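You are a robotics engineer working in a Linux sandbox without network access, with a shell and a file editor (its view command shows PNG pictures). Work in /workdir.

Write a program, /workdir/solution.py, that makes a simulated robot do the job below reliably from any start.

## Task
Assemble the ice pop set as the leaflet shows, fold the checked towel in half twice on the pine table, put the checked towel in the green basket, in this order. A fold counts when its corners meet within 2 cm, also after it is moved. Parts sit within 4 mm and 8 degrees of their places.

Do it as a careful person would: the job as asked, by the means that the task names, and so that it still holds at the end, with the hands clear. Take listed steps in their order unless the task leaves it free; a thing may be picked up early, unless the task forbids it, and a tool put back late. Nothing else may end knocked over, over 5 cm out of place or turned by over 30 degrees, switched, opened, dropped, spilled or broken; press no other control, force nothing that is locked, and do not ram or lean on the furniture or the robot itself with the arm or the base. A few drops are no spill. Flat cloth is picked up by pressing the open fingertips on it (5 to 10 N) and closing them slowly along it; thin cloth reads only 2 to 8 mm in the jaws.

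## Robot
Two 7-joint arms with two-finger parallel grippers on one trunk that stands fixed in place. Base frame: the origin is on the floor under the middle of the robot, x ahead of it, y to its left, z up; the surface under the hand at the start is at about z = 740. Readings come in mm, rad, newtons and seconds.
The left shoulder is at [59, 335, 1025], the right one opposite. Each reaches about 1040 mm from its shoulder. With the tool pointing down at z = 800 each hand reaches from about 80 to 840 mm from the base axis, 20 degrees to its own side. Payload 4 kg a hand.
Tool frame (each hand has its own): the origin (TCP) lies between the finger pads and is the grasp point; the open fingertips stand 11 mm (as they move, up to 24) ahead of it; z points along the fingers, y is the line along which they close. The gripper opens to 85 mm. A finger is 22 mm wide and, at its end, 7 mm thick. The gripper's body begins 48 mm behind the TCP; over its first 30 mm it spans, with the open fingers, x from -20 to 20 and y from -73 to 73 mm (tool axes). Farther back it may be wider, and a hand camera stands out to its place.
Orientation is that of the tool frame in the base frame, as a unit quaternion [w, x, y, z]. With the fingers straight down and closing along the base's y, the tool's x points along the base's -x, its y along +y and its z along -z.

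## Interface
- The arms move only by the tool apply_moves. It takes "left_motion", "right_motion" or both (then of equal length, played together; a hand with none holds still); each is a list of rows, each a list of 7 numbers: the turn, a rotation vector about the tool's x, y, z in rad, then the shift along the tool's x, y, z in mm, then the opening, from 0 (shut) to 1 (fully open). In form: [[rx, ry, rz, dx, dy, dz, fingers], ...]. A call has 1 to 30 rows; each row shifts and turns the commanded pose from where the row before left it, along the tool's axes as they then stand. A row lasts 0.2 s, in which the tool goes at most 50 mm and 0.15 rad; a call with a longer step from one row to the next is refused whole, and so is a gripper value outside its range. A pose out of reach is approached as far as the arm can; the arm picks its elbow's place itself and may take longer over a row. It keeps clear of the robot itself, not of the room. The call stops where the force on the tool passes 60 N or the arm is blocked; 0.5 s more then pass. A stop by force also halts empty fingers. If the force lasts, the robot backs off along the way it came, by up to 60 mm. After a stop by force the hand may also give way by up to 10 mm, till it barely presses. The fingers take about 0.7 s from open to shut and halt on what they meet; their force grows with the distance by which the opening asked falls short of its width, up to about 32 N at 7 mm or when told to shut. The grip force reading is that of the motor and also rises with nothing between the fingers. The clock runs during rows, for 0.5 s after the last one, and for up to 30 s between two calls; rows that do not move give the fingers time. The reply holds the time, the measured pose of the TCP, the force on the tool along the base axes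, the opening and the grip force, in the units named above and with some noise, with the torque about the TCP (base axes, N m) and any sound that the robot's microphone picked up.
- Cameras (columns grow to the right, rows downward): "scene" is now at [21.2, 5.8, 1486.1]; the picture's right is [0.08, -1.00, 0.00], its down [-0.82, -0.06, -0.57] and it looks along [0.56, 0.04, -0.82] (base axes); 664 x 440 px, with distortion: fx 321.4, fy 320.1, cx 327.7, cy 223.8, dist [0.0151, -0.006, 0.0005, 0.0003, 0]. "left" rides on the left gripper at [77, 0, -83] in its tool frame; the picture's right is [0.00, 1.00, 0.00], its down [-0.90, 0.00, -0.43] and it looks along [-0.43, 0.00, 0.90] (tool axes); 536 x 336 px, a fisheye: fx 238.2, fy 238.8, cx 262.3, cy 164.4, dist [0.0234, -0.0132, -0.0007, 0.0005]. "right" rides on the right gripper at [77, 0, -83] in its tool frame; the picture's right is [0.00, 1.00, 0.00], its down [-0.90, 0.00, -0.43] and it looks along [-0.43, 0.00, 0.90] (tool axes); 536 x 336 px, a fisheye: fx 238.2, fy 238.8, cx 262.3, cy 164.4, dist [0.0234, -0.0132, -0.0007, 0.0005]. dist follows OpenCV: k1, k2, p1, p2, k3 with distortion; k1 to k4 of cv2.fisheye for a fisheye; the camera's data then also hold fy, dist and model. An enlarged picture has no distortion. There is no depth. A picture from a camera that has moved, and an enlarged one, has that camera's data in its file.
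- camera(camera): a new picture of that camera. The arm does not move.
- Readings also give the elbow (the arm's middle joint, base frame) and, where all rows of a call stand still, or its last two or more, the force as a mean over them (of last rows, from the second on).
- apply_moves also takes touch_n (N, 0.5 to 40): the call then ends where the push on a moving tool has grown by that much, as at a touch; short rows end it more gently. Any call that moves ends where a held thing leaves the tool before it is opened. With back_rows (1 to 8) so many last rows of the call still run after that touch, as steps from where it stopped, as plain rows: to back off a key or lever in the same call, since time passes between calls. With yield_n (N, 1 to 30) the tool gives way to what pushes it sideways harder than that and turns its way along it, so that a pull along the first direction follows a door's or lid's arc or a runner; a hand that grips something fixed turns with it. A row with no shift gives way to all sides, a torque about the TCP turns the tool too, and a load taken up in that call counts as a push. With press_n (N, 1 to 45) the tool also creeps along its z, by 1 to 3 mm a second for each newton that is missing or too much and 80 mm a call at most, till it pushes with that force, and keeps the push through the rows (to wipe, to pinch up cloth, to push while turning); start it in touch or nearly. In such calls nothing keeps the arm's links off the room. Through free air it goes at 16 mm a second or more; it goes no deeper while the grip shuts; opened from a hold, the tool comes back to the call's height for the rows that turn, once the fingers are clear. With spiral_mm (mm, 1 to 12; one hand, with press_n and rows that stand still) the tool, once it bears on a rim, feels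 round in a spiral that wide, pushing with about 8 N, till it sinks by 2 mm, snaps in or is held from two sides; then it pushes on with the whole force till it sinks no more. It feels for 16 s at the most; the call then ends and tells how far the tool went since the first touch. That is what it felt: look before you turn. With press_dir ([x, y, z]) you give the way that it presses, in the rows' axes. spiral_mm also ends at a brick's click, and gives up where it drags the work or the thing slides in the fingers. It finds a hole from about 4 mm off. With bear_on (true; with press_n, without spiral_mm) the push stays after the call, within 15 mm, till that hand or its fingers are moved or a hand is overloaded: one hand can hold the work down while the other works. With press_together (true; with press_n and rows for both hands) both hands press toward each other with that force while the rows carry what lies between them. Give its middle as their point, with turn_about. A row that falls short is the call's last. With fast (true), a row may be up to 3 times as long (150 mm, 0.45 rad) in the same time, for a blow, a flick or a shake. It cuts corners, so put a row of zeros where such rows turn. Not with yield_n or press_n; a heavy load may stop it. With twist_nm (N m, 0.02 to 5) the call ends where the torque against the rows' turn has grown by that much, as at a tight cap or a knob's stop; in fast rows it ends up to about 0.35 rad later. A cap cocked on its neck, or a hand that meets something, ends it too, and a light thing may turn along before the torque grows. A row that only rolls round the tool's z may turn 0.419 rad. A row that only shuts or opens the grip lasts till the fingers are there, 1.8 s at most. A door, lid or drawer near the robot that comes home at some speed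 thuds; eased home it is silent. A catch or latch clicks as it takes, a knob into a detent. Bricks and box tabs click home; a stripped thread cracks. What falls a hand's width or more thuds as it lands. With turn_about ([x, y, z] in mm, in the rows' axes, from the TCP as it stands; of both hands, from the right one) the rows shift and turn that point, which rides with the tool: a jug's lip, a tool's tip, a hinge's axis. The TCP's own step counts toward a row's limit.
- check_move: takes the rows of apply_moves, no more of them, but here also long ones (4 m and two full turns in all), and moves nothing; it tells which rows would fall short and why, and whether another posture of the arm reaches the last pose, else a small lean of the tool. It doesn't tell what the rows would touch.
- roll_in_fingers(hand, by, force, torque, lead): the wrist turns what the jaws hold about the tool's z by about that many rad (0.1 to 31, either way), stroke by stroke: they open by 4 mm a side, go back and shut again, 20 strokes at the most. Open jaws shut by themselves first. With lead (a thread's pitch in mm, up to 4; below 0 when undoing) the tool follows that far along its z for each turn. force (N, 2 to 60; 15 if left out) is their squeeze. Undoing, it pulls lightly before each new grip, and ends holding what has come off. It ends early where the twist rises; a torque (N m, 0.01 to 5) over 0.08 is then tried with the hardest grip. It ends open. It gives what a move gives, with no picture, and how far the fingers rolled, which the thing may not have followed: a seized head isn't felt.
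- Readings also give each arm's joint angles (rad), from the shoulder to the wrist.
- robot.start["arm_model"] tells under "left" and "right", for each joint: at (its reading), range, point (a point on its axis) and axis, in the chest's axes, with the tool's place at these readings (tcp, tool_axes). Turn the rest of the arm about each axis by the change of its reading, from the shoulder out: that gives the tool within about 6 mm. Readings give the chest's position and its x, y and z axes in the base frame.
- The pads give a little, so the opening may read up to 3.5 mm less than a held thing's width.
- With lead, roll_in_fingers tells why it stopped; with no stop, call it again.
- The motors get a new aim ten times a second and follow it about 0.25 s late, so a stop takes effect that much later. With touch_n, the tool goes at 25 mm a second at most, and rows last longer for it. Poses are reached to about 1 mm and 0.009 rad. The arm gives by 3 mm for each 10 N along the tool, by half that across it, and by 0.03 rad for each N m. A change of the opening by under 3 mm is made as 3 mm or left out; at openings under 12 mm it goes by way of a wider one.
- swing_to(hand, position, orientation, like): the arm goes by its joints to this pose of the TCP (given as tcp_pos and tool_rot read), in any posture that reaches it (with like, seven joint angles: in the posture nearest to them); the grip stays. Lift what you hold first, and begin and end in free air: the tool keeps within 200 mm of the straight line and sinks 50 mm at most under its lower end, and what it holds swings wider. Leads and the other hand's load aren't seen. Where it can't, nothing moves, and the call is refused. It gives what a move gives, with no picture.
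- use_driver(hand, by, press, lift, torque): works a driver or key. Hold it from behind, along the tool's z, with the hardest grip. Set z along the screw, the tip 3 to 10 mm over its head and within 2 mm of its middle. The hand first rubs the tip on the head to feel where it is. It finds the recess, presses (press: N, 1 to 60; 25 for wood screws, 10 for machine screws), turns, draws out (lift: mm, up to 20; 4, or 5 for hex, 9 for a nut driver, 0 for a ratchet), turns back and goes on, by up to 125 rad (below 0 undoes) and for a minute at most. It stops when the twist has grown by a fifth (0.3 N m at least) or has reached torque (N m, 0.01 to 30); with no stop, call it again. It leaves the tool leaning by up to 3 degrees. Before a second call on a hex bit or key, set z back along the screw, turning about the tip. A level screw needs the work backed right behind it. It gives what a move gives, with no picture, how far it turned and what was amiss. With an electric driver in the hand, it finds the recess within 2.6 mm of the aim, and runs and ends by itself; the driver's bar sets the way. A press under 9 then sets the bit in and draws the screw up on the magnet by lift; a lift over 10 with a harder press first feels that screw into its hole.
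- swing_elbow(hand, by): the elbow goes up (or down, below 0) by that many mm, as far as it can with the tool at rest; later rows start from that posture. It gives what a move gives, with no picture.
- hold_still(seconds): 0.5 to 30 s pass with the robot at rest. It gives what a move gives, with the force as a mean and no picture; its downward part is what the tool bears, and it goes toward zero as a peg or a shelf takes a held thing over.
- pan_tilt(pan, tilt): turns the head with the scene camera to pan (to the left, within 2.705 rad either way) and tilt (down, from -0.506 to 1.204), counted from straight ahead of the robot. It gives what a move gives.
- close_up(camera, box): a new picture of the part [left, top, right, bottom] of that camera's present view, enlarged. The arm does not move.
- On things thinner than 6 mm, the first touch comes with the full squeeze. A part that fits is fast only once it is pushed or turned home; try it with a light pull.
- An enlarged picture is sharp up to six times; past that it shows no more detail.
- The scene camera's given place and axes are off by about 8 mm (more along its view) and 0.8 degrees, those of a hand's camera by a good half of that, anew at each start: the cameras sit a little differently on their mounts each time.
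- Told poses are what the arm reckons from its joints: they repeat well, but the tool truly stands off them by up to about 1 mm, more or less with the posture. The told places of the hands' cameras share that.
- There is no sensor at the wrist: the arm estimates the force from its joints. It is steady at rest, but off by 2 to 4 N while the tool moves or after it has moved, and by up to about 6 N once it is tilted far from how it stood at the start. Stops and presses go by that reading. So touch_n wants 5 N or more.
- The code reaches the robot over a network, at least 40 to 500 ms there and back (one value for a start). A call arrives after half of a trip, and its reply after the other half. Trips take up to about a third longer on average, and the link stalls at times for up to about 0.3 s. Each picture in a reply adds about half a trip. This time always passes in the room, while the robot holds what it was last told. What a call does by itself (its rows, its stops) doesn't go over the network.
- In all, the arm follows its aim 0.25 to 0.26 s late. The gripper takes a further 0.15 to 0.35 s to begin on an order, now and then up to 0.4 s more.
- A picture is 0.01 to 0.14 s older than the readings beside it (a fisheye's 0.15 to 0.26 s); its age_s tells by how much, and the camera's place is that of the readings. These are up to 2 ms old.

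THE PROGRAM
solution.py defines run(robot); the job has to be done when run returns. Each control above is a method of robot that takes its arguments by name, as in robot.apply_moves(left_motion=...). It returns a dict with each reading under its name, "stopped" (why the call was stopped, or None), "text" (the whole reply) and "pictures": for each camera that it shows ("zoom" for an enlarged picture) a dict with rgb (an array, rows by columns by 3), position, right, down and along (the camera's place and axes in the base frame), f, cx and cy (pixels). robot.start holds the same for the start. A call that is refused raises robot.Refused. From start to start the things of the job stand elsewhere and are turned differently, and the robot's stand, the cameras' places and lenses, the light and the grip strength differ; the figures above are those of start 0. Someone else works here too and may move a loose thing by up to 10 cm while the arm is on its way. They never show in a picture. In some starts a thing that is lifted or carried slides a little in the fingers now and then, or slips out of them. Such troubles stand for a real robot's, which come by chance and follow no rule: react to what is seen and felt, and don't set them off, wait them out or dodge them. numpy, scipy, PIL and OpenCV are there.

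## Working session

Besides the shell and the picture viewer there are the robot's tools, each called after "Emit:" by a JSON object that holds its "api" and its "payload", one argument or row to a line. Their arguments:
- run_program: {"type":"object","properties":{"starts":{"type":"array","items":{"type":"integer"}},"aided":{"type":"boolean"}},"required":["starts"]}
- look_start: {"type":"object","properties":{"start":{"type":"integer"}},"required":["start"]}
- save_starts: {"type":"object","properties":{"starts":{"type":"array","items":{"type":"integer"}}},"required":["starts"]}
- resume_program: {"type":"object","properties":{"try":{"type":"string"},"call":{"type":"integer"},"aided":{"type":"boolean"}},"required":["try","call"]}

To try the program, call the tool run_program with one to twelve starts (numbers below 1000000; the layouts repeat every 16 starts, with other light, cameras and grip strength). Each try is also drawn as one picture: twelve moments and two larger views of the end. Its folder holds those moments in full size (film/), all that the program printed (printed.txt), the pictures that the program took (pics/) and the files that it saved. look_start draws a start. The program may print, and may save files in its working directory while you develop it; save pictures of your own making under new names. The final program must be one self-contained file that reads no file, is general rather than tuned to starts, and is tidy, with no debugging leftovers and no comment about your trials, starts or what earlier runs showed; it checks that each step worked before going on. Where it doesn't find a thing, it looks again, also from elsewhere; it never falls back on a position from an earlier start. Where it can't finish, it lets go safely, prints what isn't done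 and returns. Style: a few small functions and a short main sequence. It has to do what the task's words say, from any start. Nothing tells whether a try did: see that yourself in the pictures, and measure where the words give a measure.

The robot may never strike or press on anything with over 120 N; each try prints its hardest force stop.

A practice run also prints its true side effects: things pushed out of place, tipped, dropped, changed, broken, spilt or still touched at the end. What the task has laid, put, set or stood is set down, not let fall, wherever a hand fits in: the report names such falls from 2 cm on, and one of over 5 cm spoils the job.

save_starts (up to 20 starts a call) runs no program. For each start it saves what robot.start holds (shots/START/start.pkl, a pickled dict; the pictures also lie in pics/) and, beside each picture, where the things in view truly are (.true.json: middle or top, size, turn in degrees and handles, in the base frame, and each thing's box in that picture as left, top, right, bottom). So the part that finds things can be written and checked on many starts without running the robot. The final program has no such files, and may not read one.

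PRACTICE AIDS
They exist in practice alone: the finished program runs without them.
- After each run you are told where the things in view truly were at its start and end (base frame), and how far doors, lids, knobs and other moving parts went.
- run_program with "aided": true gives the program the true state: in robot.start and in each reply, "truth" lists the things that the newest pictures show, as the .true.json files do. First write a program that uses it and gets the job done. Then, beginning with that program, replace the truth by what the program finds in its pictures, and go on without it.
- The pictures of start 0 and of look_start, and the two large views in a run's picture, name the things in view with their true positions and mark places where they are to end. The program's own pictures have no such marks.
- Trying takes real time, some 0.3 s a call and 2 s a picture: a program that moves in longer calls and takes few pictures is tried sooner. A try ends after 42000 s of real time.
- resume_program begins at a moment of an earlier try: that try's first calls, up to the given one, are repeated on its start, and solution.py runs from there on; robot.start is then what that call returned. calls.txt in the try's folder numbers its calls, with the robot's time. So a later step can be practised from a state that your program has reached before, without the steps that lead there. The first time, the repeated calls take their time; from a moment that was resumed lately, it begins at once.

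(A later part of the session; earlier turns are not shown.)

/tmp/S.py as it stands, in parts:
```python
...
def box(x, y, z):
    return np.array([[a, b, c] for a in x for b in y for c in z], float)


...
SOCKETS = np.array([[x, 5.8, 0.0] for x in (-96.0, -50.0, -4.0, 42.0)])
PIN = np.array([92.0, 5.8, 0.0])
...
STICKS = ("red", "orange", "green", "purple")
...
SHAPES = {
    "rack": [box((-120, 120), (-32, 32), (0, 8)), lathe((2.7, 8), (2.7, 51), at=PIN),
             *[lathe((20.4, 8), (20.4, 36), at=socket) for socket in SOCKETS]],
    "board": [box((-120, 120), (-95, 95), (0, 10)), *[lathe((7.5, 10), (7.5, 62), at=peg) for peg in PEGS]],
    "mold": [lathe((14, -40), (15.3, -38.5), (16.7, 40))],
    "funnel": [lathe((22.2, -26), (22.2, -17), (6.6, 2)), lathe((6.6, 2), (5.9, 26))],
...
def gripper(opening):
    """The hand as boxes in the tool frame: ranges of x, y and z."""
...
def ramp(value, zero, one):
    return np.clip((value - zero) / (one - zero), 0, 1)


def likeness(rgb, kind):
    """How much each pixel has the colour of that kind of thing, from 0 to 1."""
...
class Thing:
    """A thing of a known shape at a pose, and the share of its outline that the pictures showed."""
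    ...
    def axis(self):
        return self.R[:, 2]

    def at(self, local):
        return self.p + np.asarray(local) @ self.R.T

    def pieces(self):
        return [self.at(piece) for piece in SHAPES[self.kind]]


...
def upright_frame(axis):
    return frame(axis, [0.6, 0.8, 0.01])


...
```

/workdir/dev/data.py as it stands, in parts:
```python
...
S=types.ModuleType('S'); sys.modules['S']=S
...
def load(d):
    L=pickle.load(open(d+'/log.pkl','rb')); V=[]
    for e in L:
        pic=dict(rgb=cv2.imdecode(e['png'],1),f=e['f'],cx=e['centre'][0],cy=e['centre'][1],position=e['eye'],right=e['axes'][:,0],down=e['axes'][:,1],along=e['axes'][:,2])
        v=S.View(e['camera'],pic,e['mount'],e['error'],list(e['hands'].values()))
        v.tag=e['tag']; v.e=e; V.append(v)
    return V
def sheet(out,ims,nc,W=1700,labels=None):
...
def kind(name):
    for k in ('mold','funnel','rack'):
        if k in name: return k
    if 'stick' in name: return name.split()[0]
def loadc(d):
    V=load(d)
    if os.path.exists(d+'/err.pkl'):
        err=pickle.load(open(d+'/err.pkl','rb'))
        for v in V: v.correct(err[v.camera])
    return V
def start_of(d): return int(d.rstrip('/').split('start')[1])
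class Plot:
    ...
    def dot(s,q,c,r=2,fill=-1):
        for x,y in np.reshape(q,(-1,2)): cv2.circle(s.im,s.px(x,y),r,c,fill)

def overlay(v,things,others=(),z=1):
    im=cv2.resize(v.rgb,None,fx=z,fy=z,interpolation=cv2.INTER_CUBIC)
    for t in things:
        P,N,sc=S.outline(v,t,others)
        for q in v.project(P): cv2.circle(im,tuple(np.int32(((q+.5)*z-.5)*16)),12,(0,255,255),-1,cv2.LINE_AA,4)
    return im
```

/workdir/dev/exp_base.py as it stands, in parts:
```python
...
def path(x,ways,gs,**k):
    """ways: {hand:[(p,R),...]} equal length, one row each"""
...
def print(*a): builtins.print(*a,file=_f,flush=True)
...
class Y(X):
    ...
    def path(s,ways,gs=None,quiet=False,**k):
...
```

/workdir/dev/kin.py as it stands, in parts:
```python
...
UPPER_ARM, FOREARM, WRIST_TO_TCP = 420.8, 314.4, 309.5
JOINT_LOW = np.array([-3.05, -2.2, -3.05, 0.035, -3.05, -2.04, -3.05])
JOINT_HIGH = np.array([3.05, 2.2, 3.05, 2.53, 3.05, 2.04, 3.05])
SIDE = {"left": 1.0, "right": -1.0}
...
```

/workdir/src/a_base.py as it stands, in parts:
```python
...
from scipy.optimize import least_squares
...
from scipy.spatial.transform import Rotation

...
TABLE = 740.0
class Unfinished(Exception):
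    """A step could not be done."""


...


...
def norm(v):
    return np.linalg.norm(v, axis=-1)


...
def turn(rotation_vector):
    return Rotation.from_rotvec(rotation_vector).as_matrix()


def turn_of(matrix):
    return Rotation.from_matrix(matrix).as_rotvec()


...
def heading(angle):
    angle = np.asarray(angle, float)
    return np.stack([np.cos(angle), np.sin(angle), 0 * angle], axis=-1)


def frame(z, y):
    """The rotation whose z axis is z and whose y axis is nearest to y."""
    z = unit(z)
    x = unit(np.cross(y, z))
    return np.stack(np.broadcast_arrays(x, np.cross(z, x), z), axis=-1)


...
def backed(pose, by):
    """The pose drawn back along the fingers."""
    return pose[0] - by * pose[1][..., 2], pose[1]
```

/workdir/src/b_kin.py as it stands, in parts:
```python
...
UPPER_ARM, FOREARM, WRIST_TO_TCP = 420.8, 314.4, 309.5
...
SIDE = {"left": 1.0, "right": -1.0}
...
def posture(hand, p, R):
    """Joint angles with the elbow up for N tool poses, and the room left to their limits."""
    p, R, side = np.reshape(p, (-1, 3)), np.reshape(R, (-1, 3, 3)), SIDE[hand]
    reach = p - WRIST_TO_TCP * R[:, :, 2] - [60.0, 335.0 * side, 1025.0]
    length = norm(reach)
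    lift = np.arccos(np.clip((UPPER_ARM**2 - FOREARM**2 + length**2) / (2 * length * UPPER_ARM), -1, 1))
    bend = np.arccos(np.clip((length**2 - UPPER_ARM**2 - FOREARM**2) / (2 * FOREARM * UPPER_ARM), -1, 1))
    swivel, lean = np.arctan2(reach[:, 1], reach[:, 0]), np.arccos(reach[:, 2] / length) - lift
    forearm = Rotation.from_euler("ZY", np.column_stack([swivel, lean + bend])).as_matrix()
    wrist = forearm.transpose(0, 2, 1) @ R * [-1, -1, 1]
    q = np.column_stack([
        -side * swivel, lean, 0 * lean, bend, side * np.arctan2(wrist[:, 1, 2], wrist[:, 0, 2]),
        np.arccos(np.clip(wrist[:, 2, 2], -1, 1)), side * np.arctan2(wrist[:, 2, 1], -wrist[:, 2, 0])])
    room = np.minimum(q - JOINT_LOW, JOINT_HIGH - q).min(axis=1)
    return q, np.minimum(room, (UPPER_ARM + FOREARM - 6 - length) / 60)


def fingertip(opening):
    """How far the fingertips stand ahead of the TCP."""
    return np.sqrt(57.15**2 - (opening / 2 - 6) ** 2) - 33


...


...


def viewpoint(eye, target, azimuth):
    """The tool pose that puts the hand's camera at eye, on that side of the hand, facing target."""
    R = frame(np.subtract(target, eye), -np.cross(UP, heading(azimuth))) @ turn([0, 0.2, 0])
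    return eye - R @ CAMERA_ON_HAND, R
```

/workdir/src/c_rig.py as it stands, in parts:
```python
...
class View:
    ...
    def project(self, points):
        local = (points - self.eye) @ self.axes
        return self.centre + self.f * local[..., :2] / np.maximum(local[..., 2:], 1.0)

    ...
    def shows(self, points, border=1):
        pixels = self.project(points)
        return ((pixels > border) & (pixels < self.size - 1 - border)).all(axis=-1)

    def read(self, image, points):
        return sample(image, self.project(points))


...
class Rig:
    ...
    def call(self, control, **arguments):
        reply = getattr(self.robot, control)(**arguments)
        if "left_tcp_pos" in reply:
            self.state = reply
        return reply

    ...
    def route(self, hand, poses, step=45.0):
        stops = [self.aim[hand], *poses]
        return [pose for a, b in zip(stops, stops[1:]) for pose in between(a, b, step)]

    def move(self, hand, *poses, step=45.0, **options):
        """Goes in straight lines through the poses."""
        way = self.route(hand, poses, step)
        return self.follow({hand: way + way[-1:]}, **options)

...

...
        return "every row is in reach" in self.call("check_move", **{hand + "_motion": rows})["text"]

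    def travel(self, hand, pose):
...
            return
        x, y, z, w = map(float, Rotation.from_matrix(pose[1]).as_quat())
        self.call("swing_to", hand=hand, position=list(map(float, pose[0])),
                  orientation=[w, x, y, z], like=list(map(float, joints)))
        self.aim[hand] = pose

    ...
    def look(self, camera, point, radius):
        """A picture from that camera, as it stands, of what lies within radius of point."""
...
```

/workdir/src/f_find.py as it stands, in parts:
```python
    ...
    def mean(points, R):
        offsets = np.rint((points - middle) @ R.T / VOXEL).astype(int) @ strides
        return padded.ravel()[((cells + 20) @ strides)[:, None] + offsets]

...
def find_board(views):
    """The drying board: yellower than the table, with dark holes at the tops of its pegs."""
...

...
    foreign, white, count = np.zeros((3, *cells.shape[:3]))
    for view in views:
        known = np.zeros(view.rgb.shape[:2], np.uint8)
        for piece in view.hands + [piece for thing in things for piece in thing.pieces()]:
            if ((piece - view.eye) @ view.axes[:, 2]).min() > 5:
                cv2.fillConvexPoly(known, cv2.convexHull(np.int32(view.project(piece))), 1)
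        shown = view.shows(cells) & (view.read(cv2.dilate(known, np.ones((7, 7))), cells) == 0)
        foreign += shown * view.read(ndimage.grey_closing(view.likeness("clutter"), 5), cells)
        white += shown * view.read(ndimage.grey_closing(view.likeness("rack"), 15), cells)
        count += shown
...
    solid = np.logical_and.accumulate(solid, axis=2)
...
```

View /workdir/pics/a.png

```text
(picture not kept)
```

```bash
cd /workdir; ls src; python3 - <<'E'
import re
s=open('src/a_base.py').read()
if 'ConvexHull' not in s:
    s=s.replace("from scipy.spatial.transform","from scipy.spatial import ConvexHull\nfrom scipy.spatial.transform")
    s=s.replace('''    """A step could not be done."""
''','''    """A step could not be done."""


class Mishap(Exception):
    """Something was not as expected; the step is tried again after a new look."""
''')
open('src/a_base.py','w').write(s)

s=open('src/b_kin.py').read()
old=s[s.index('def between('):s.index('def viewpoint(')]
new='''def between(a, b, step=45.0):
    """Poses one row apart on the straight way from a to b."""
    swing = turn_of(a[1].T @ b[1])
    rows = int(max(norm(b[0] - a[0]) / step, norm(swing) / 0.14)) + 1
    return [(a[0] + (b[0] - a[0]) * t, a[1] @ turn(swing * t)) for t in np.arange(1, rows + 1) / rows]


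def sweep(hand, a, b):
    """Poses on the straight way from a to b, turned as evenly moving joints would turn the tool."""
    first, last = (posture(hand, *pose)[0][0] for pose in (a, b))
    side, poses = SIDE[hand], []
    for t in (0.2, 0.4, 0.6, 0.8):
        q = first + (last - first) * t
        arm = Rotation.from_euler("ZY", [-side * q[0], q[1] + q[3]])
        wrist = Rotation.from_euler("ZYZ", [side * q[4], q[5], side * q[6]])
        poses.append((a[0] + (b[0] - a[0]) * t, (arm * wrist).as_matrix() * [-1, -1, 1]))
    return [*poses, b]


'''
s=s.replace(old,new)
s=s.replace('''    return q, np.minimum(room, (UPPER_ARM + FOREARM - 6 - length) / 60)''','''    return q, np.minimum(room, (UPPER_ARM + FOREARM - 6 - length) / 60)''')
s=s.replace("JOINT_LOW = np.array([-3.05, -2.2, -3.05, 0.035, -3.05, -2.04, -3.05])\nJOINT_HIGH = np.array([3.05, 2.2, 3.05, 2.53, 3.05, 2.04, 3.05])",
"JOINT_LOW = np.array([-1.9, -0.9, -3.05, 0.035, -2.6, 0.12, -2.95])\nJOINT_HIGH = np.array([1.9, 2.2, 3.05, 2.53, 2.6, 2.04, 2.95])")
open('src/b_kin.py','w').write(s)

s=open('src/c_rig.py').read()
old=s[s.index('    def reaches('):s.index('        x, y, z, w = map(float, Rotation')]
new='''    def reaches(self, hand, poses):
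        """Whether the arm could go in straight lines through the poses."""
        way = self.route(hand, poses)
        rows = self.rows(hand, way[::-(len(way) // 30 + 1)][::-1])
        return "every row is in reach" in self.call("check_move", **{hand + "_motion": rows})["text"]

    def travel(self, hand, pose):
        """Goes to a pose in free air, turning the way that the wrist allows."""
        joints, now = posture(hand, *pose)[0][0], self.state[hand + "_joint angles"]
        poses = sweep(hand, self.aim[hand], pose)
        if now[1] > -0.9 and now[5] > 0 and self.reaches(hand, poses) and self.move(hand, *poses):
            return
'''
s=s.replace(old,new)
open('src/c_rig.py','w').write(s)

s=open('src/f_find.py').read()
old=s[s.index('def find_clutter('):]
new='''def find_clutter(views, things, board):
    """Points on whatever else stands on the table: tub, clothespins, basket and leaflet."""
    cells = np.moveaxis(np.mgrid[board.p[0] - 180:1000:5, -420:740:5, TABLE + 7:TABLE + 53:5], 0, -1)
    foreign, white, count = np.zeros((3, *cells.shape[:3]))
    for view in views:
        known = np.zeros(view.rgb.shape[:2], np.uint8)
        for piece in view.hands + [piece for thing in things for piece in thing.pieces()]:
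            if ((piece - view.eye) @ view.axes[:, 2]).min() > 5:
                cv2.fillConvexPoly(known, cv2.convexHull(np.int32(view.project(piece))), 1)
        shown = view.shows(cells) & (view.read(cv2.dilate(known, np.ones((7, 7))), cells) == 0)
        foreign += shown * view.read(ndimage.grey_closing(view.likeness("clutter"), 5), cells)
        white += shown * view.read(ndimage.grey_closing(view.likeness("rack"), 15), cells)
        count += shown
    solid = ndimage.binary_opening((count > 2) & (foreign > 0.85 * count), np.ones((3, 3, 1)))
    solid = np.logical_and.accumulate(solid, axis=2)
    tall = (solid & (white > 0.7 * count) & (cells[..., 0] > board.p[0]))[..., -1]
    tall = ndimage.binary_opening(tall, np.ones((5, 5)))
    wall = cells[tall & ~ndimage.binary_erosion(tall)][::2, -1]
    leaning = [wall + [0.3 * rise, 0, rise] for rise in range(0, 230, 10)]
    return np.concatenate([cells[solid & ~ndimage.binary_erosion(solid, border_value=1)],
                           cells[::2, ::2, -1][solid[::2, ::2, -1]], *leaning])
'''
s=s.replace(old,new)
open('src/f_find.py','w').write(s)
E
cat > src/g_plan.py <<'E'


# ---------------------------------------------------------------- planning a grip

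CARRY, HOVER, PLAY = TABLE + 215, 55.0, 12.0


@dataclass(eq=False)
class Hold:
    """A pose of the tool in a part's frame, the part's width there and how poor a hold it is."""
    p: np.ndarray
    R: np.ndarray
    width: float
    cost: float


@dataclass(eq=False)
class Plan:
    cost: float
    part: Thing
    goal: Thing
    hold: Hold
    pick: tuple
    place: tuple


def holds(kind):
    """The holds on a part's upper end, best first."""
    height, width, shoulder = {"mold": (24, 32.8, 0), "funnel": (16, 12.4, 3.5)}.get(kind, (28, 14.4, 14.6))
    found = []
    for tilt in np.radians(np.arange(-96, 97, 12)):
        R = frame([np.sin(tilt), 0, -np.cos(tilt)], [0, 1, 0])
        for depth, cost in ((10, 0.0), (7, 0.3), (4.5, 1.0)):
            level = max(height, shoulder + depth * np.cos(tilt) + 11 * abs(np.sin(tilt)))
            found.append(Hold(UP * level - R[:, 2] * (fingertip(width) - depth), R, width, cost + abs(tilt)))
    return sorted(found, key=lambda hold: hold.cost)


@cache
def skin(kind):
    """Points all over a shape's surface."""
    points = []
    for piece in SHAPES[kind]:
        faces = ConvexHull(piece).equations
        spans = [slice(a, b + 3, 4) for a, b in zip(piece.min(axis=0), piece.max(axis=0))]
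        cells = np.mgrid[tuple(spans)].reshape(3, -1).T
        beyond = cells @ faces[:, :3].T + faces[:, 3]
        gap = beyond.max(axis=1, keepdims=True)
        points += [(cells - gap * faces[beyond.argmax(axis=1), :3])[abs(gap[:, 0]) <= 2], piece[::2]]
    return np.concatenate(points)


def clearance(pose, opening, obstacles):
    """The least gap from the hand to the table and the obstacles; behind the fingers it counts a third."""
    boxes = gripper(opening)
    middles, halves = boxes.mean(axis=2), np.ptp(boxes, axis=2) / 2
    gaps = pose[0][2] + middles @ pose[1][2] - halves @ abs(pose[1][2]) - TABLE
    local = (obstacles - pose[0]) @ pose[1]
    local = local[(local[:, 2] < 36) & (abs(local[:, 1]) < 100) & (abs(local[:, 0] - 25) < 110)]
    if len(local):
        outside = np.maximum(abs(local[:, None] - middles) - halves, 0)
        gaps = np.minimum(gaps, np.sqrt(np.einsum("nki,nki->nk", outside, outside).min(axis=0)))
    return np.min(gaps / np.where(middles[:, 2] > -50, 1, 3))


def way_up(pose):
    """From a pose at the table up to the height for carrying, then in to where the hand can turn."""
    above = np.where([False, False, True], CARRY, pose[0])
    return [(above, pose[1]), (np.minimum(above, [570, np.inf, np.inf]), pose[1])]


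def best_stance(part, hold, obstacles, limit):
    """The cheapest pose round the part's axis for that hold, with its cost, if under the limit."""
    spins = part.R @ turn(UP * np.arange(0, 2 * np.pi, np.pi / 24)[:, None])
    pose = part.p + spins @ hold.p, spins @ hold.R
    hover = backed(pose, HOVER)
    room = np.min([posture("left", *stop)[1] for stop in (pose, hover, *way_up(pose), *way_up(hover))], axis=0)
    fingers, camera = pose[1][:, :, 2], pose[1][:, :, 0]
    costs = (1 + fingers[:, 2]) + 2 * ramp(room, 0.45, 0.05) ** 2 + 0.1 * (1 - camera @ [0.6, 0.8, 0])
    costs[(room < 0.05) | (fingers[:, 2] > -0.05)] = np.inf
    best = limit, None
    for k in np.argsort(costs):
        if costs[k] >= best[0]:
            break
        stance = pose[0][k], pose[1][k]
        gap = clearance(stance, hold.width + PLAY, obstacles)
        if gap > 1 and costs[k] + 3 * ramp(gap, 8, 1) ** 2 < best[0]:
            gap = min(gap, clearance(backed(stance, HOVER), hold.width + PLAY, obstacles))
            if gap > 1 and costs[k] + 3 * ramp(gap, 8, 1) ** 2 < best[0]:
                best = costs[k] + 3 * ramp(gap, 8, 1) ** 2, stance
    return best


def best_plan(parts, goals, obstacles_for, holds_for=holds):
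    """The cheapest way to take one of the parts to a goal of its kind, or None."""
    best = None
    for part in parts:
        obstacles = obstacles_for(part)
        for hold in holds_for(part.kind):
            limit = (best.cost - 0.02 if best else 20.0) - hold.cost
            pick_cost, pick = best_stance(part, hold, obstacles, limit)
            for goal in goals:
                if pick and goal.kind == part.kind:
                    place_cost, place = best_stance(goal, hold, obstacles, limit - pick_cost)
                    if place:
                        best = Plan(hold.cost + pick_cost + place_cost, part, goal, hold, pick, place)
                        limit = pick_cost + place_cost - 0.02
    return best
E
cat > dev/t_plan.py <<'E'
import sys,time; sys.path.insert(0,'/workdir/dev')
from data import *
UP=S.UP
SEATS=[*[("mold",s+48*UP) for s in S.SOCKETS],*[(c,s+78.5*UP) for c,s in zip(S.STICKS,S.SOCKETS)],("funnel",S.PIN+34*UP)]
for d in sys.argv[1:]:
    F=[S.Thing(*f) for f in pickle.load(open(d+'/found.pkl','rb'))]
    if not os.path.exists(d+'/obs2.pkl'):
        V=loadc(d); A=[v for v in V if v.tag=='survey' and v.camera!='right']
        B=S.find_board(A); C=S.find_clutter(A,F,B); pickle.dump(((B.p,B.R),C),open(d+'/obs2.pkl','wb'))
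    b,C=pickle.load(open(d+'/obs2.pkl','rb')); B=S.Thing('board',*b)
    rack=F[0]; loose=F[1:]; seated=[]; seats=[S.Thing(k,rack.at(p),rack.R) for k,p in SEATS]
    def obs(part): return np.concatenate([C,*[t.at(S.skin(t.kind)) for t in [B,rack,*loose,*seated] if t is not part]])
    out=[]; t0=time.time()
    for group in (seats[:4],seats[4:8],seats[8:]):
        while group:
            parts=[p for p in loose if any(p.kind==g.kind for g in group)]
            P=S.best_plan(parts,group,obs)
            if not P: out.append('NOPLAN '+str([p.kind for p in parts])); break
            deg=lambda R:np.degrees(np.arccos(-R[2,2]))
            o=obs(P.part); w=P.hold.width+12
            if P.cost>1: out.append(f"{P.part.kind[:2]} c{P.cost:.1f} t{np.degrees(np.arccos(P.part.axis[2])):.0f} pick{deg(P.pick[1]):.0f}/{S.clearance(P.pick,w,o):.1f}/r{S.posture('left',*P.pick)[1][0]:.2f} place{deg(P.place[1]):.0f}/{S.clearance(P.place,w,o):.1f}/r{S.posture('left',*P.place)[1][0]:.2f} h{P.hold.cost-np.radians(deg(P.place[1])):.1f}")
            loose.remove(P.part); group.remove(P.goal); seated.append(P.goal)
    print('L',start_of(d)%16,len(C),f'{time.time()-t0:.0f}s',' | '.join(out),flush=True)
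E
python3 - <<'E'
import sys; sys.path.insert(0,'/workdir/dev')
from data import *
a=S.viewpoint(np.array([350,300,1170.]),np.array([520.,280,750]),2.4)
for h in S.SIDE:
    a=(a[0]*[1,S.SIDE[h],1],a[1]); print(abs(S.sweep(h,a,a)[1][1]-a[1]).max())
E
export OMP_NUM_THREADS=1 OPENBLAS_NUM_THREADS=1; python3 dev/t_plan.py runs/009* runs/010_start1* runs/010_start30 runs/010_start20 > /tmp/o1 & python3 dev/t_plan.py runs/010_start2[1-9] >/tmp/o2; wait; cat /tmp/o1 /tmp/o2
```

```text
a_base.py
b_kin.py
c_rig.py
d_calib.py
e_shapes.py
f_find.py
1.1102230246251565e-16
2.7755575615628914e-16
L 0 8391 2s mo c3.9 t88 pick40/6.5/r0.50 place48/4.4/r0.50 h1.0
L 7 9447 6s re c3.0 t91 pick21/5.6/r0.45 place72/6.1/r0.45 h0.3 | gr c3.6 t91 pick31/5.4/r0.39 place60/4.1/r0.56 h0.3 | NOPLAN ['orange']
L 0 10814 3s mo c1.5 t37 pick13/4.9/r0.90 place24/20.6/r0.38 h0.3 | mo c3.9 t89 pick41/6.6/r0.51 place48/4.4/r0.51 h1.0
L 1 13309 3s mo c1.0 t0 pick12/39.7/r0.52 place12/8.4/r0.20 h-0.0 | or c3.8 t90 pick35/5.4/r0.47 place60/4.9/r0.45 h1.0
L 2 5966 2s gr c2.9 t90 pick20/7.0/r0.36 place72/6.0/r0.51 h0.3 | pu c3.9 t91 pick7/8.0/r0.93 place84/6.6/r0.13 h0.0
L 14 9194 3s re c2.9 t89 pick18/6.5/r0.50 place72/6.1/r0.51 h0.3
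L 4 10268 1s 
L 5 14253 9s mo c1.0 t0 pick12/13.3/r0.54 place12/8.4/r0.23 h-0.0 | or c2.8 t90 pick21/6.3/r0.55 place72/6.0/r0.50 h0.3 | pu c3.2 t90 pick18/9.0/r0.28 place72/6.0/r0.50 h0.3 | re c5.0 t90 pick22/3.7/r0.21 place72/6.8/r0.46 h1.0
L 7 13281 7s re c3.0 t90 pick20/5.5/r0.46 place72/6.1/r0.45 h0.3 | gr c3.6 t91 pick31/5.3/r0.37 place60/4.1/r0.56 h0.3 | NOPLAN ['orange']
L 8 11572 9s mo c2.9 t90 pick30/4.5/r0.63 place60/7.5/r0.63 h0.3 | mo c7.6 t89 pick31/2.9/r0.32 place60/1.1/r0.62 h1.0 | or c2.4 t82 pick24/8.8/r0.35 place60/5.4/r0.63 h-0.0 | re c2.9 t90 pick19/7.3/r0.32 place72/6.0/r0.53 h0.3
L 9 13925 2s mo c1.0 t0 pick12/25.4/r0.60 place12/8.4/r0.20 h-0.0 | gr c8.1 t91 pick43/1.5/r0.36 place72/6.2/r0.42 h1.0 | NOPLAN ['orange', 'purple']
L 11 15873 3s mo c1.0 t0 pick24/12.9/r0.88 place24/6.8/r0.33 h0.0 | mo c1.4 t0 pick12/7.6/r0.57 place12/8.4/r0.16 h0.0 | or c3.3 t89 pick29/7.9/r0.35 place60/4.1/r0.49 h0.3 | gr c6.1 t90 pick29/5.0/r0.23 place72/4.3/r0.47 h1.0
L 12 12939 4s mo c6.1 t60 pick28/6.0/r0.32 place60/1.1/r0.47 h1.0 | or c3.1 t90 pick43/6.0/r0.26 place48/5.5/r0.36 h0.3
L 13 14503 3s mo c2.3 t38 pick10/4.8/r0.76 place48/8.8/r0.47 h0.3 | mo c2.4 t87 pick27/7.0/r0.30 place60/7.5/r0.46 h0.3 | gr c4.9 t90 pick18/8.8/r0.45 place72/3.5/r0.19 h0.3
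```

```bash
cd /workdir
python3 - <<'E'
s=open('src/g_plan.py').read()
old=s[s.index('def holds('):s.index('@cache\ndef skin')]
new='''# Where a part can be held: height along its axis, width, lowest height for a fingertip, extra cost.
GRIPS = {"mold": [(24, 32.8, 0, 0), (0, 32, -40, 0.5)], "funnel": [(16, 12.4, 3.5, 0), (-21.5, 44.4, -40, 1)],
         **{colour: [(28, 14.4, 14.6, 0), (11, 40, -40, 2)] for colour in STICKS}}


@cache
def holds(kind, steepest):
    """The holds on a part with the fingers at most that many degrees off its axis, best first."""
    found = []
    for height, width, shoulder, extra in GRIPS[kind]:
        for tilt in np.radians(np.arange(-steepest, steepest + 1, 12)):
            R = frame([np.sin(tilt), 0, -np.cos(tilt)], [0, 1, 0])
            for depth, cost in ((10, 0.0), (7, 0.3), (4.5, 1.0)):
                level = max(height, shoulder + depth * np.cos(tilt) + 11 * abs(np.sin(tilt)))
                hold = Hold(UP * level - R[:, 2] * (fingertip(width) - depth), R, width, extra + cost + abs(tilt))
                if box_gaps((skin(kind) - hold.p) @ R, gripper(width + PLAY)).min() > 1.5:
                    found.append(hold)
    return sorted(found, key=lambda hold: hold.cost)


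'''
s=s.replace(old,new)
old=s[s.index('def clearance('):s.index('def way_up')]
new='''def box_gaps(points, boxes):
    """How near the points come to each box."""
    outside = np.maximum(abs(points[:, None] - boxes.mean(axis=2)) - np.ptp(boxes, axis=2) / 2, 0)
    return np.sqrt(np.einsum("nki,nki->nk", outside, outside).min(axis=0, initial=1e6))


def clearance(pose, opening, obstacles):
    """The least gap from the hand to the table and the obstacles; behind the fingers it counts a third."""
    boxes = gripper(opening)
    heights = pose[0][2] + boxes.mean(axis=2) @ pose[1][2] - np.ptp(boxes, axis=2) @ abs(pose[1][2]) / 2 - TABLE
    local = (obstacles - pose[0]) @ pose[1]
    near = local[(local[:, 2] < 36) & (abs(local[:, 1]) < 100) & (abs(local[:, 0] - 25) < 110)]
    return np.min(np.minimum(heights, box_gaps(near, boxes)) / np.where(boxes[:, 2, 1] > -30, 1, 3))


'''
s=s.replace(old,new)
old=s[s.index('def best_plan('):]
new='''@dataclass
class Bench:
    """What is known to stand on the table, and which of the rack's seats are filled."""
    rack: Thing
    board: Thing
    clutter: np.ndarray
    loose: list
    filled: list

    def seat(self, number):
        kind, p = SEATS[number]
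        return Thing(kind, self.rack.at(p), self.rack.R)

    def things(self, but=None):
        return [t for t in [self.rack, self.board, *self.loose, *map(self.seat, self.filled)] if t is not but]

    def next_seats(self):
        """The seats that the leaflet's present step has left; molds go in from the right."""
        empty = [n for n in range(len(SEATS)) if n not in self.filled]
        empty = [n for n in empty if n // 4 == empty[0] // 4]
        return [min(empty, key=lambda n: self.seat(n).p[1])] if empty and empty[0] < 4 else empty

    def plan(self, parts, goals, steepest=84):
        """The cheapest way to take one of the parts to a goal of its kind, or None."""
        best = None
        for part in parts:
            obstacles = np.concatenate([self.clutter, *[t.at(skin(t.kind)) for t in self.things(but=part)]])
            for hold in holds(part.kind, steepest):
                limit = (best.cost - 0.02 if best else 20.0) - hold.cost
                pick_cost, pick = best_stance(part, hold, obstacles, limit)
                for goal in goals:
                    if pick and goal.kind == part.kind:
                        place_cost, place = best_stance(goal, hold, obstacles, limit - pick_cost)
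                        if place:
                            best = Plan(hold.cost + pick_cost + place_cost, part, goal, hold, pick, place)
                            limit = pick_cost + place_cost - 0.02
        return best

    def resting_places(self, part):
        """Free places on the board at which the part would lie or stand handily."""
        others = np.concatenate([t.at(skin(t.kind)) for t in self.things(but=part)])
        others = KDTree(others[others[:, 2] > TABLE + 13])
        postures = {"mold": [(0, 41), (1.55, 17.5)], "funnel": [(0, 34)]}.get(part.kind, [(1.26, 17.5)])
        spots = [self.board.at([x, y, 10]) for x in (-60, -30, 0, 30, 60) for y in (-50, -20, 10)]
        places = []
        for tilt, height in postures:
            for yaw in (1.1, 1.6, 2.1, -1.6) if tilt else (0,):
                R = upright_frame(heading(yaw) * np.sin(tilt) + UP * np.cos(tilt))
                gaps = [others.query(spot + UP * height + skin(part.kind) @ R.T)[0].min() for spot in spots]
                if max(gaps) > 8:
                    places.append(Thing(part.kind, spots[np.argmax(gaps)] + UP * height, R))
        return places

    def next_plan(self):
        """The next transfer: to a seat, or, for a part that lies awkwardly, to a better place first."""
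        seats = [self.seat(n) for n in self.next_seats()]
        parts = [part for part in self.loose if part.kind in [seat.kind for seat in seats]]
        direct = self.plan(parts, seats)
        if direct and direct.cost < 5.2:
            return direct
        for part in parts:
            rest = replace(self, loose=[other for other in self.loose if other is not part])
            onward = [rest.plan([place], seats) for place in self.resting_places(part)]
            detour = self.plan([part], [plan.part for plan in onward if plan and plan.cost < 4], steepest=168)
            if detour and (not direct or detour.cost < direct.cost):
                return detour
        return direct
'''
s=s.replace(old,new)
s=s.replace('''CARRY, HOVER, PLAY = TABLE + 215, 55.0, 12.0
''','''CARRY, HOVER, PLAY = TABLE + 215, 55.0, 12.0
SEATS = [*[("mold", socket + 48 * UP) for socket in SOCKETS],
         *[(colour, socket + 78.5 * UP) for colour, socket in zip(STICKS, SOCKETS)], ("funnel", PIN + 34 * UP)]
''')
open('src/g_plan.py','w').write(s)
s=open('src/a_base.py').read()
s=s.replace("import ConvexHull\n","import ConvexHull, KDTree\n")
open('src/a_base.py','w').write(s)
E
cat > dev/t_plan.py <<'E'
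import sys,time; sys.path.insert(0,'/workdir/dev')
from data import *
UP=S.UP
for d in sys.argv[1:]:
    F=[S.Thing(*f) for f in pickle.load(open(d+'/found.pkl','rb'))]
    b,C=pickle.load(open(d+'/obs2.pkl','rb')); B=S.Bench(F[0],S.Thing('board',*b),C,F[1:],[])
    out=[]; t0=time.time()
    for it in range(14):
        if not B.next_seats(): break
        P=B.next_plan()
        if not P: out.append('NOPLAN '+str([p.kind for p in B.loose])); break
        deg=lambda R:np.degrees(np.arccos(-R[2,2]))
        o=np.concatenate([B.clutter,*[t.at(S.skin(t.kind)) for t in B.things(P.part)]]); w=P.hold.width+12
        n=[n for n in B.next_seats() if S.norm(B.seat(n).p-P.goal.p)<1]
        if P.cost>1.5 or not n: out.append(f"{'' if n else 'RELOC '}{P.part.kind[:2]} c{P.cost:.1f} w{w-12:.0f} t{np.degrees(np.arccos(P.part.axis[2])):.0f} {deg(P.pick[1]):.0f}/{S.clearance(P.pick,w,o):.1f}/r{S.posture('left',*P.pick)[1][0]:.2f} > {deg(P.place[1]):.0f}/{S.clearance(P.place,w,o):.1f}/r{S.posture('left',*P.place)[1][0]:.2f}")
        B.loose.remove(P.part)
        if n: B.filled+=n
        else: B.loose.append(P.goal)
    print('L',start_of(d)%16,f'{time.time()-t0:.0f}s',' | '.join(out),flush=True)
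E
export OMP_NUM_THREADS=1 OPENBLAS_NUM_THREADS=1; python3 dev/t_plan.py runs/009* runs/010_start1* runs/010_start30 runs/010_start20 > /tmp/o1 & python3 dev/t_plan.py runs/010_start2[1-9] >/tmp/o2; wait; cat /tmp/o1 /tmp/o2
```

```text
L 0 3s mo c2.5 w33 t88 28/5.8/r0.58 > 60/7.5/r0.36
L 7 15s re c3.0 w14 t91 21/5.6/r0.45 > 72/6.1/r0.45 | gr c3.6 w14 t91 31/5.4/r0.39 > 60/4.1/r0.56 | NOPLAN ['orange', 'funnel']
L 0 4s mo c1.6 w33 t37 13/4.9/r0.87 > 24/7.5/r0.53 | mo c2.4 w33 t89 29/5.9/r0.59 > 60/7.4/r0.37
L 1 5s or c3.8 w14 t90 35/5.4/r0.47 > 60/4.9/r0.45
L 2 3s gr c2.9 w14 t90 20/7.0/r0.36 > 72/6.0/r0.51 | pu c3.9 w14 t91 7/8.0/r0.93 > 84/6.6/r0.13
L 14 4s re c2.9 w14 t89 18/6.5/r0.50 > 72/6.1/r0.51
L 4 2s 
L 5 17s or c2.8 w14 t90 21/6.3/r0.55 > 72/6.0/r0.50 | pu c3.2 w14 t90 18/9.0/r0.28 > 72/6.0/r0.50 | re c5.0 w14 t90 22/3.7/r0.21 > 72/6.8/r0.46
L 7 16s re c3.0 w14 t90 20/5.5/r0.46 > 72/6.1/r0.45 | gr c3.6 w14 t91 31/5.3/r0.37 > 60/4.1/r0.56 | NOPLAN ['orange', 'funnel']
L 8 11s mo c2.9 w33 t90 30/4.5/r0.63 > 60/7.5/r0.64 | mo c4.6 w33 t89 17/6.0/r0.87 > 72/16.3/r0.08 | or c2.4 w14 t82 24/8.8/r0.35 > 60/5.4/r0.63 | re c2.9 w14 t90 19/7.3/r0.32 > 72/6.0/r0.53
L 9 21s RELOC gr c2.2 w14 t91 18/6.0/r0.58 > 14/10.4/r0.54 | gr c2.0 w14 t72 24/8.8/r0.36 > 48/5.5/r0.54 | RELOC pu c4.8 w40 t116 8/6.2/r0.93 > 36/6.2/r0.52 | pu c2.1 w14 t72 24/8.8/r0.36 > 48/5.5/r0.57 | NOPLAN ['orange', 'funnel']
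L 11 8s or c3.3 w14 t89 29/7.9/r0.35 > 60/4.1/r0.49 | RELOC gr c2.0 w14 t90 6/6.4/r0.46 > 25/9.1/r0.39 | gr c2.4 w14 t72 25/5.8/r0.45 > 48/5.4/r0.64
L 12 5s mo c2.1 w33 t60 22/8.5/r0.29 > 60/7.0/r0.50 | or c3.1 w14 t90 43/6.0/r0.26 > 48/5.5/r0.36
L 13 5s mo c2.3 w33 t38 10/4.8/r0.76 > 48/8.8/r0.47 | mo c2.4 w33 t87 27/7.0/r0.30 > 60/7.5/r0.46 | gr c4.9 w14 t90 18/8.8/r0.45 > 72/3.5/r0.19
```

```bash
cd /workdir; cat > /tmp/t.py <<'E'
import sys,time; sys.path.insert(0,'/workdir/dev')
from data import *
ims=[]
for d in ['runs/010_start23','runs/010_start25']:
    F=[S.Thing(*f) for f in pickle.load(open(d+'/found.pkl','rb'))]
    b,C=pickle.load(open(d+'/obs2.pkl','rb')); B=S.Bench(F[0],S.Thing('board',*b),C,[f for f in F if f.kind in('orange','funnel')],[0,1,2,3,4,6,7])
    P=B.loose[0]; print(P.p,P.axis,B.rack.p)
    o=np.concatenate([B.clutter,*[t.at(S.skin(t.kind)) for t in B.things(P)]])
    for h in S.holds('orange',168):
        c,st=S.best_stance(P,h,o,20)
        if st: print(h.width,round(h.cost,2),np.degrees(np.arctan2(h.R[0,2],-h.R[2,2])).round(),round(c,2),st[1][:,2],S.clearance(st,h.width+12,o).round(1))
    V=loadc(d)
    for v in V:
        if 'orange' in v.tag: ims.append(overlay(v,[P]))
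    pl=Plot(P.p[0]-100,P.p[0]+100,P.p[1]-100,P.p[1]+100,step=50)
    for q in o[np.argsort(o[:,2])]: pl.dot(q[:2],(int(np.clip((q[2]-740)*4,0,255)),100,100),1)
    pl.dot(P.at(S.skin('orange'))[:,:2],(255,128,0),1); ims.append(pl.im)
sheet('a.png',ims,4,1600)
E
python3 /tmp/t.py
```

```text
[376.21 405.9  761.09] [-0.5   0.76 -0.4 ] [325.16 302.32 740.  ]
[708.6  356.92 763.4 ] [ 0.46  0.76 -0.46] [296.45 290.58 740.  ]
```

View /workdir/pics/a.png

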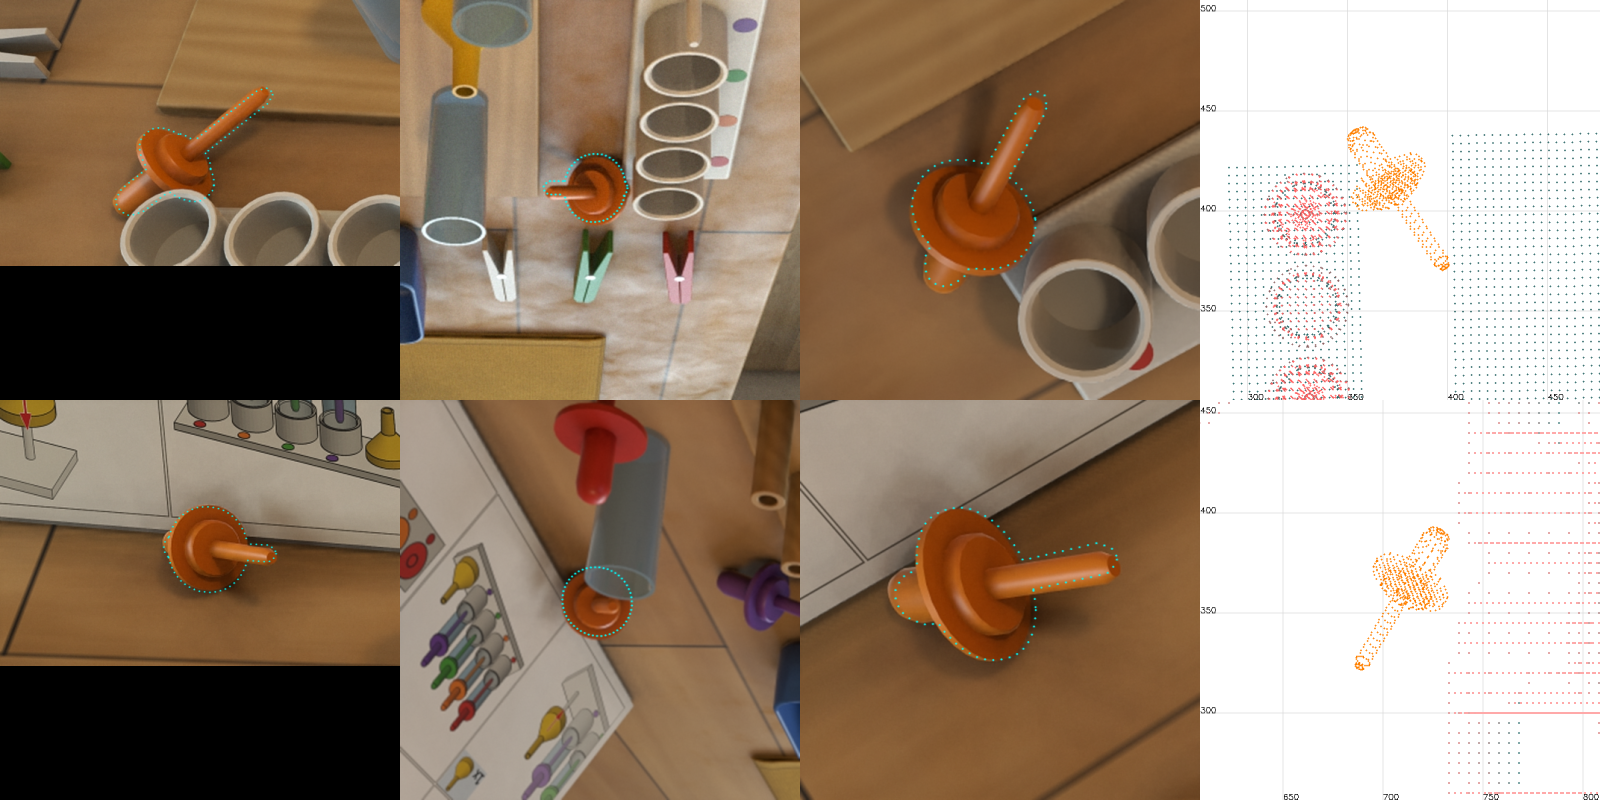

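```bash
cd /workdir; python3 - <<'E'
s=open('src/g_plan.py').read()
old=s[s.index('# Where a part can'):s.index('@cache\ndef skin')]
new='''# Where a part can be held: height along its axis, width, lowest height for a fingertip, extra cost.
END_GRIPS = {"mold": [(24, 32.8, 0, 0)], "funnel": [(16, 12.4, 3.5, 0)], "stick": [(28, 14.4, 14.6, 0)]}
OTHER_GRIPS = {"mold": [(0, 32, -99, 0), (-24, 31.2, -99, 0.3)], "funnel": [(-21.5, 44.4, -99, 1)],
               "stick": [(-12, 7.6, -99, 0.3), (-22, 7.6, -99, 0.6), (11, 40, -99, 2)]}


@cache
def holds(kind, for_seating):
    """The holds on a part, best first. For seating it, the fingers come from its upper end."""
    family = "stick" if kind in STICKS else kind
    found = []
    for height, width, shoulder, extra in END_GRIPS[family] + ([] if for_seating else OTHER_GRIPS[family]):
        for tilt in np.radians(np.arange(-84, 85, 12) if for_seating else np.arange(-168, 181, 12)):
            R = frame([np.sin(tilt), 0, -np.cos(tilt)], [0, 1, 0])
            for depth, cost in ((10, 0.0), (7, 0.3), (4.5, 1.0)):
                level = max(height, shoulder + depth * np.cos(tilt) + 11 * abs(np.sin(tilt)))
                p = UP * level - R[:, 2] * (fingertip(width) - depth)
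                if box_gaps((skin(kind) - p) @ R, gripper(width + PLAY)).min() > 1.5:
                    found.append(Hold(p, R, width, extra + cost + for_seating * abs(tilt)))
    return sorted(found, key=lambda hold: hold.cost)


'''
s=s.replace(old,new)
s=s.replace("steepest=84","for_seating=True").replace("holds(part.kind, steepest)","holds(part.kind, for_seating)").replace(", steepest=168)",", False)")
s=s.replace("[(1.26, 17.5)]","[(1.36, 18.5)]")
open('src/g_plan.py','w').write(s)
E
sed -i "s/S.holds('orange',168)/S.holds('orange',False)/" /tmp/t.py
export OMP_NUM_THREADS=1 OPENBLAS_NUM_THREADS=1; python3 dev/t_plan.py runs/010_start23 runs/010_start27 > /tmp/o1 & python3 dev/t_plan.py runs/010_start25 runs/009_start7 >/tmp/o2; wait; cat /tmp/o1 /tmp/o2; python3 /tmp/t.py | head -30
```

```text
L 7 17s re c3.0 w14 t90 20/5.5/r0.46 > 72/6.1/r0.45 | gr c3.6 w14 t91 31/5.3/r0.37 > 60/4.1/r0.56 | RELOC or c2.4 w8 t114 46/3.7/r0.80 > 8/6.7/r0.56 | or c2.0 w14 t78 30/8.2/r0.57 > 48/4.9/r0.41
L 11 8s or c3.3 w14 t89 29/7.9/r0.35 > 60/4.1/r0.49 | RELOC gr c0.3 w14 t90 6/6.4/r0.46 > 19/8.5/r0.54 | gr c2.1 w14 t78 42/5.5/r0.39 > 36/6.9/r0.58
L 9 17s RELOC or c1.8 w8 t117 30/6.5/r0.47 > 30/4.6/r0.41 | or c2.0 w14 t78 30/9.0/r0.63 > 48/5.4/r0.60 | RELOC gr c0.7 w14 t91 18/6.0/r0.58 > 7/11.8/r0.49 | gr c2.3 w14 t78 18/8.0/r0.54 > 60/5.6/r0.48 | RELOC pu c2.5 w8 t116 9/4.4/r0.93 > 30/6.4/r0.41 | pu c2.0 w14 t78 30/9.0/r0.63 > 48/5.5/r0.57
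L 7 14s re c3.0 w14 t91 21/5.6/r0.45 > 72/6.1/r0.45 | gr c3.6 w14 t91 31/5.4/r0.39 > 60/4.1/r0.56 | RELOC or c1.7 w8 t113 46/5.3/r0.79 > 8/6.7/r0.56 | or c2.0 w14 t78 30/8.4/r0.57 > 48/4.9/r0.41
[376.21 405.9  761.09] [-0.5   0.76 -0.4 ] [325.16 302.32 740.  ]
7.6 0.3 -168.0 3.73 [-0.49  0.65 -0.58] 1.1
7.6 0.3 -156.0 2.92 [-0.45  0.51 -0.73] 1.5
7.6 0.3 -120.0 2.23 [-0.43 -0.1  -0.9 ] 2.2
7.6 0.3 -108.0 2.56 [-0.45 -0.33 -0.83] 1.9
7.6 0.3 -96.0 2.24 [-0.36 -0.51 -0.78] 2.4
7.6 0.3 -84.0 3.11 [-0.15 -0.64 -0.76] 1.2
7.6 0.3 -72.0 3.15 [-0.04 -0.77 -0.64] 1.4
7.6 0.3 72.0 2.1 [-0.04 -0.77 -0.64] 2.8
7.6 0.3 84.0 2.2 [-0.26 -0.67 -0.69] 2.8
7.6 0.3 96.0 2.31 [-0.36 -0.51 -0.78] 2.4
7.6 0.3 108.0 2.66 [-0.45 -0.33 -0.83] 1.9
7.6 0.3 144.0 2.36 [-0.4   0.35 -0.85] 2.2
7.6 0.3 156.0 3.01 [-0.45  0.51 -0.73] 1.5
7.6 0.6 -168.0 3.18 [-0.49  0.65 -0.58] 1.8
7.6 0.6 -156.0 2.68 [-0.45  0.51 -0.73] 1.8
7.6 0.6 -144.0 1.44 [-0.46  0.32 -0.83] 3.5
7.6 0.6 -132.0 0.54 [-0.41  0.13 -0.9 ] 5.5
7.6 0.6 -120.0 1.73 [-0.43 -0.1  -0.9 ] 2.9
7.6 0.6 -108.0 1.43 [-0.45 -0.33 -0.83] 3.6
7.6 0.6 -96.0 1.47 [-0.36 -0.51 -0.78] 3.7
7.6 0.6 -84.0 2.67 [-0.15 -0.64 -0.76] 1.8
7.6 0.6 -72.0 2.66 [-0.04 -0.77 -0.64] 2.0
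7.6 0.6 72.0 1.73 [-0.04 -0.77 -0.64] 3.5
7.6 0.6 84.0 1.64 [-0.26 -0.67 -0.69] 3.7
7.6 0.6 96.0 1.54 [-0.36 -0.51 -0.78] 3.7
7.6 0.6 108.0 1.53 [-0.45 -0.33 -0.83] 3.6
7.6 0.6 120.0 1.84 [-0.43 -0.1  -0.9 ] 2.9
7.6 0.6 132.0 0.65 [-0.41  0.13 -0.9 ] 5.5
7.6 0.6 144.0 1.55 [-0.46  0.32 -0.83] 3.5Exception ignored on flushing sys.stdout:
BrokenPipeError: [Errno 32] Broken pipe
```

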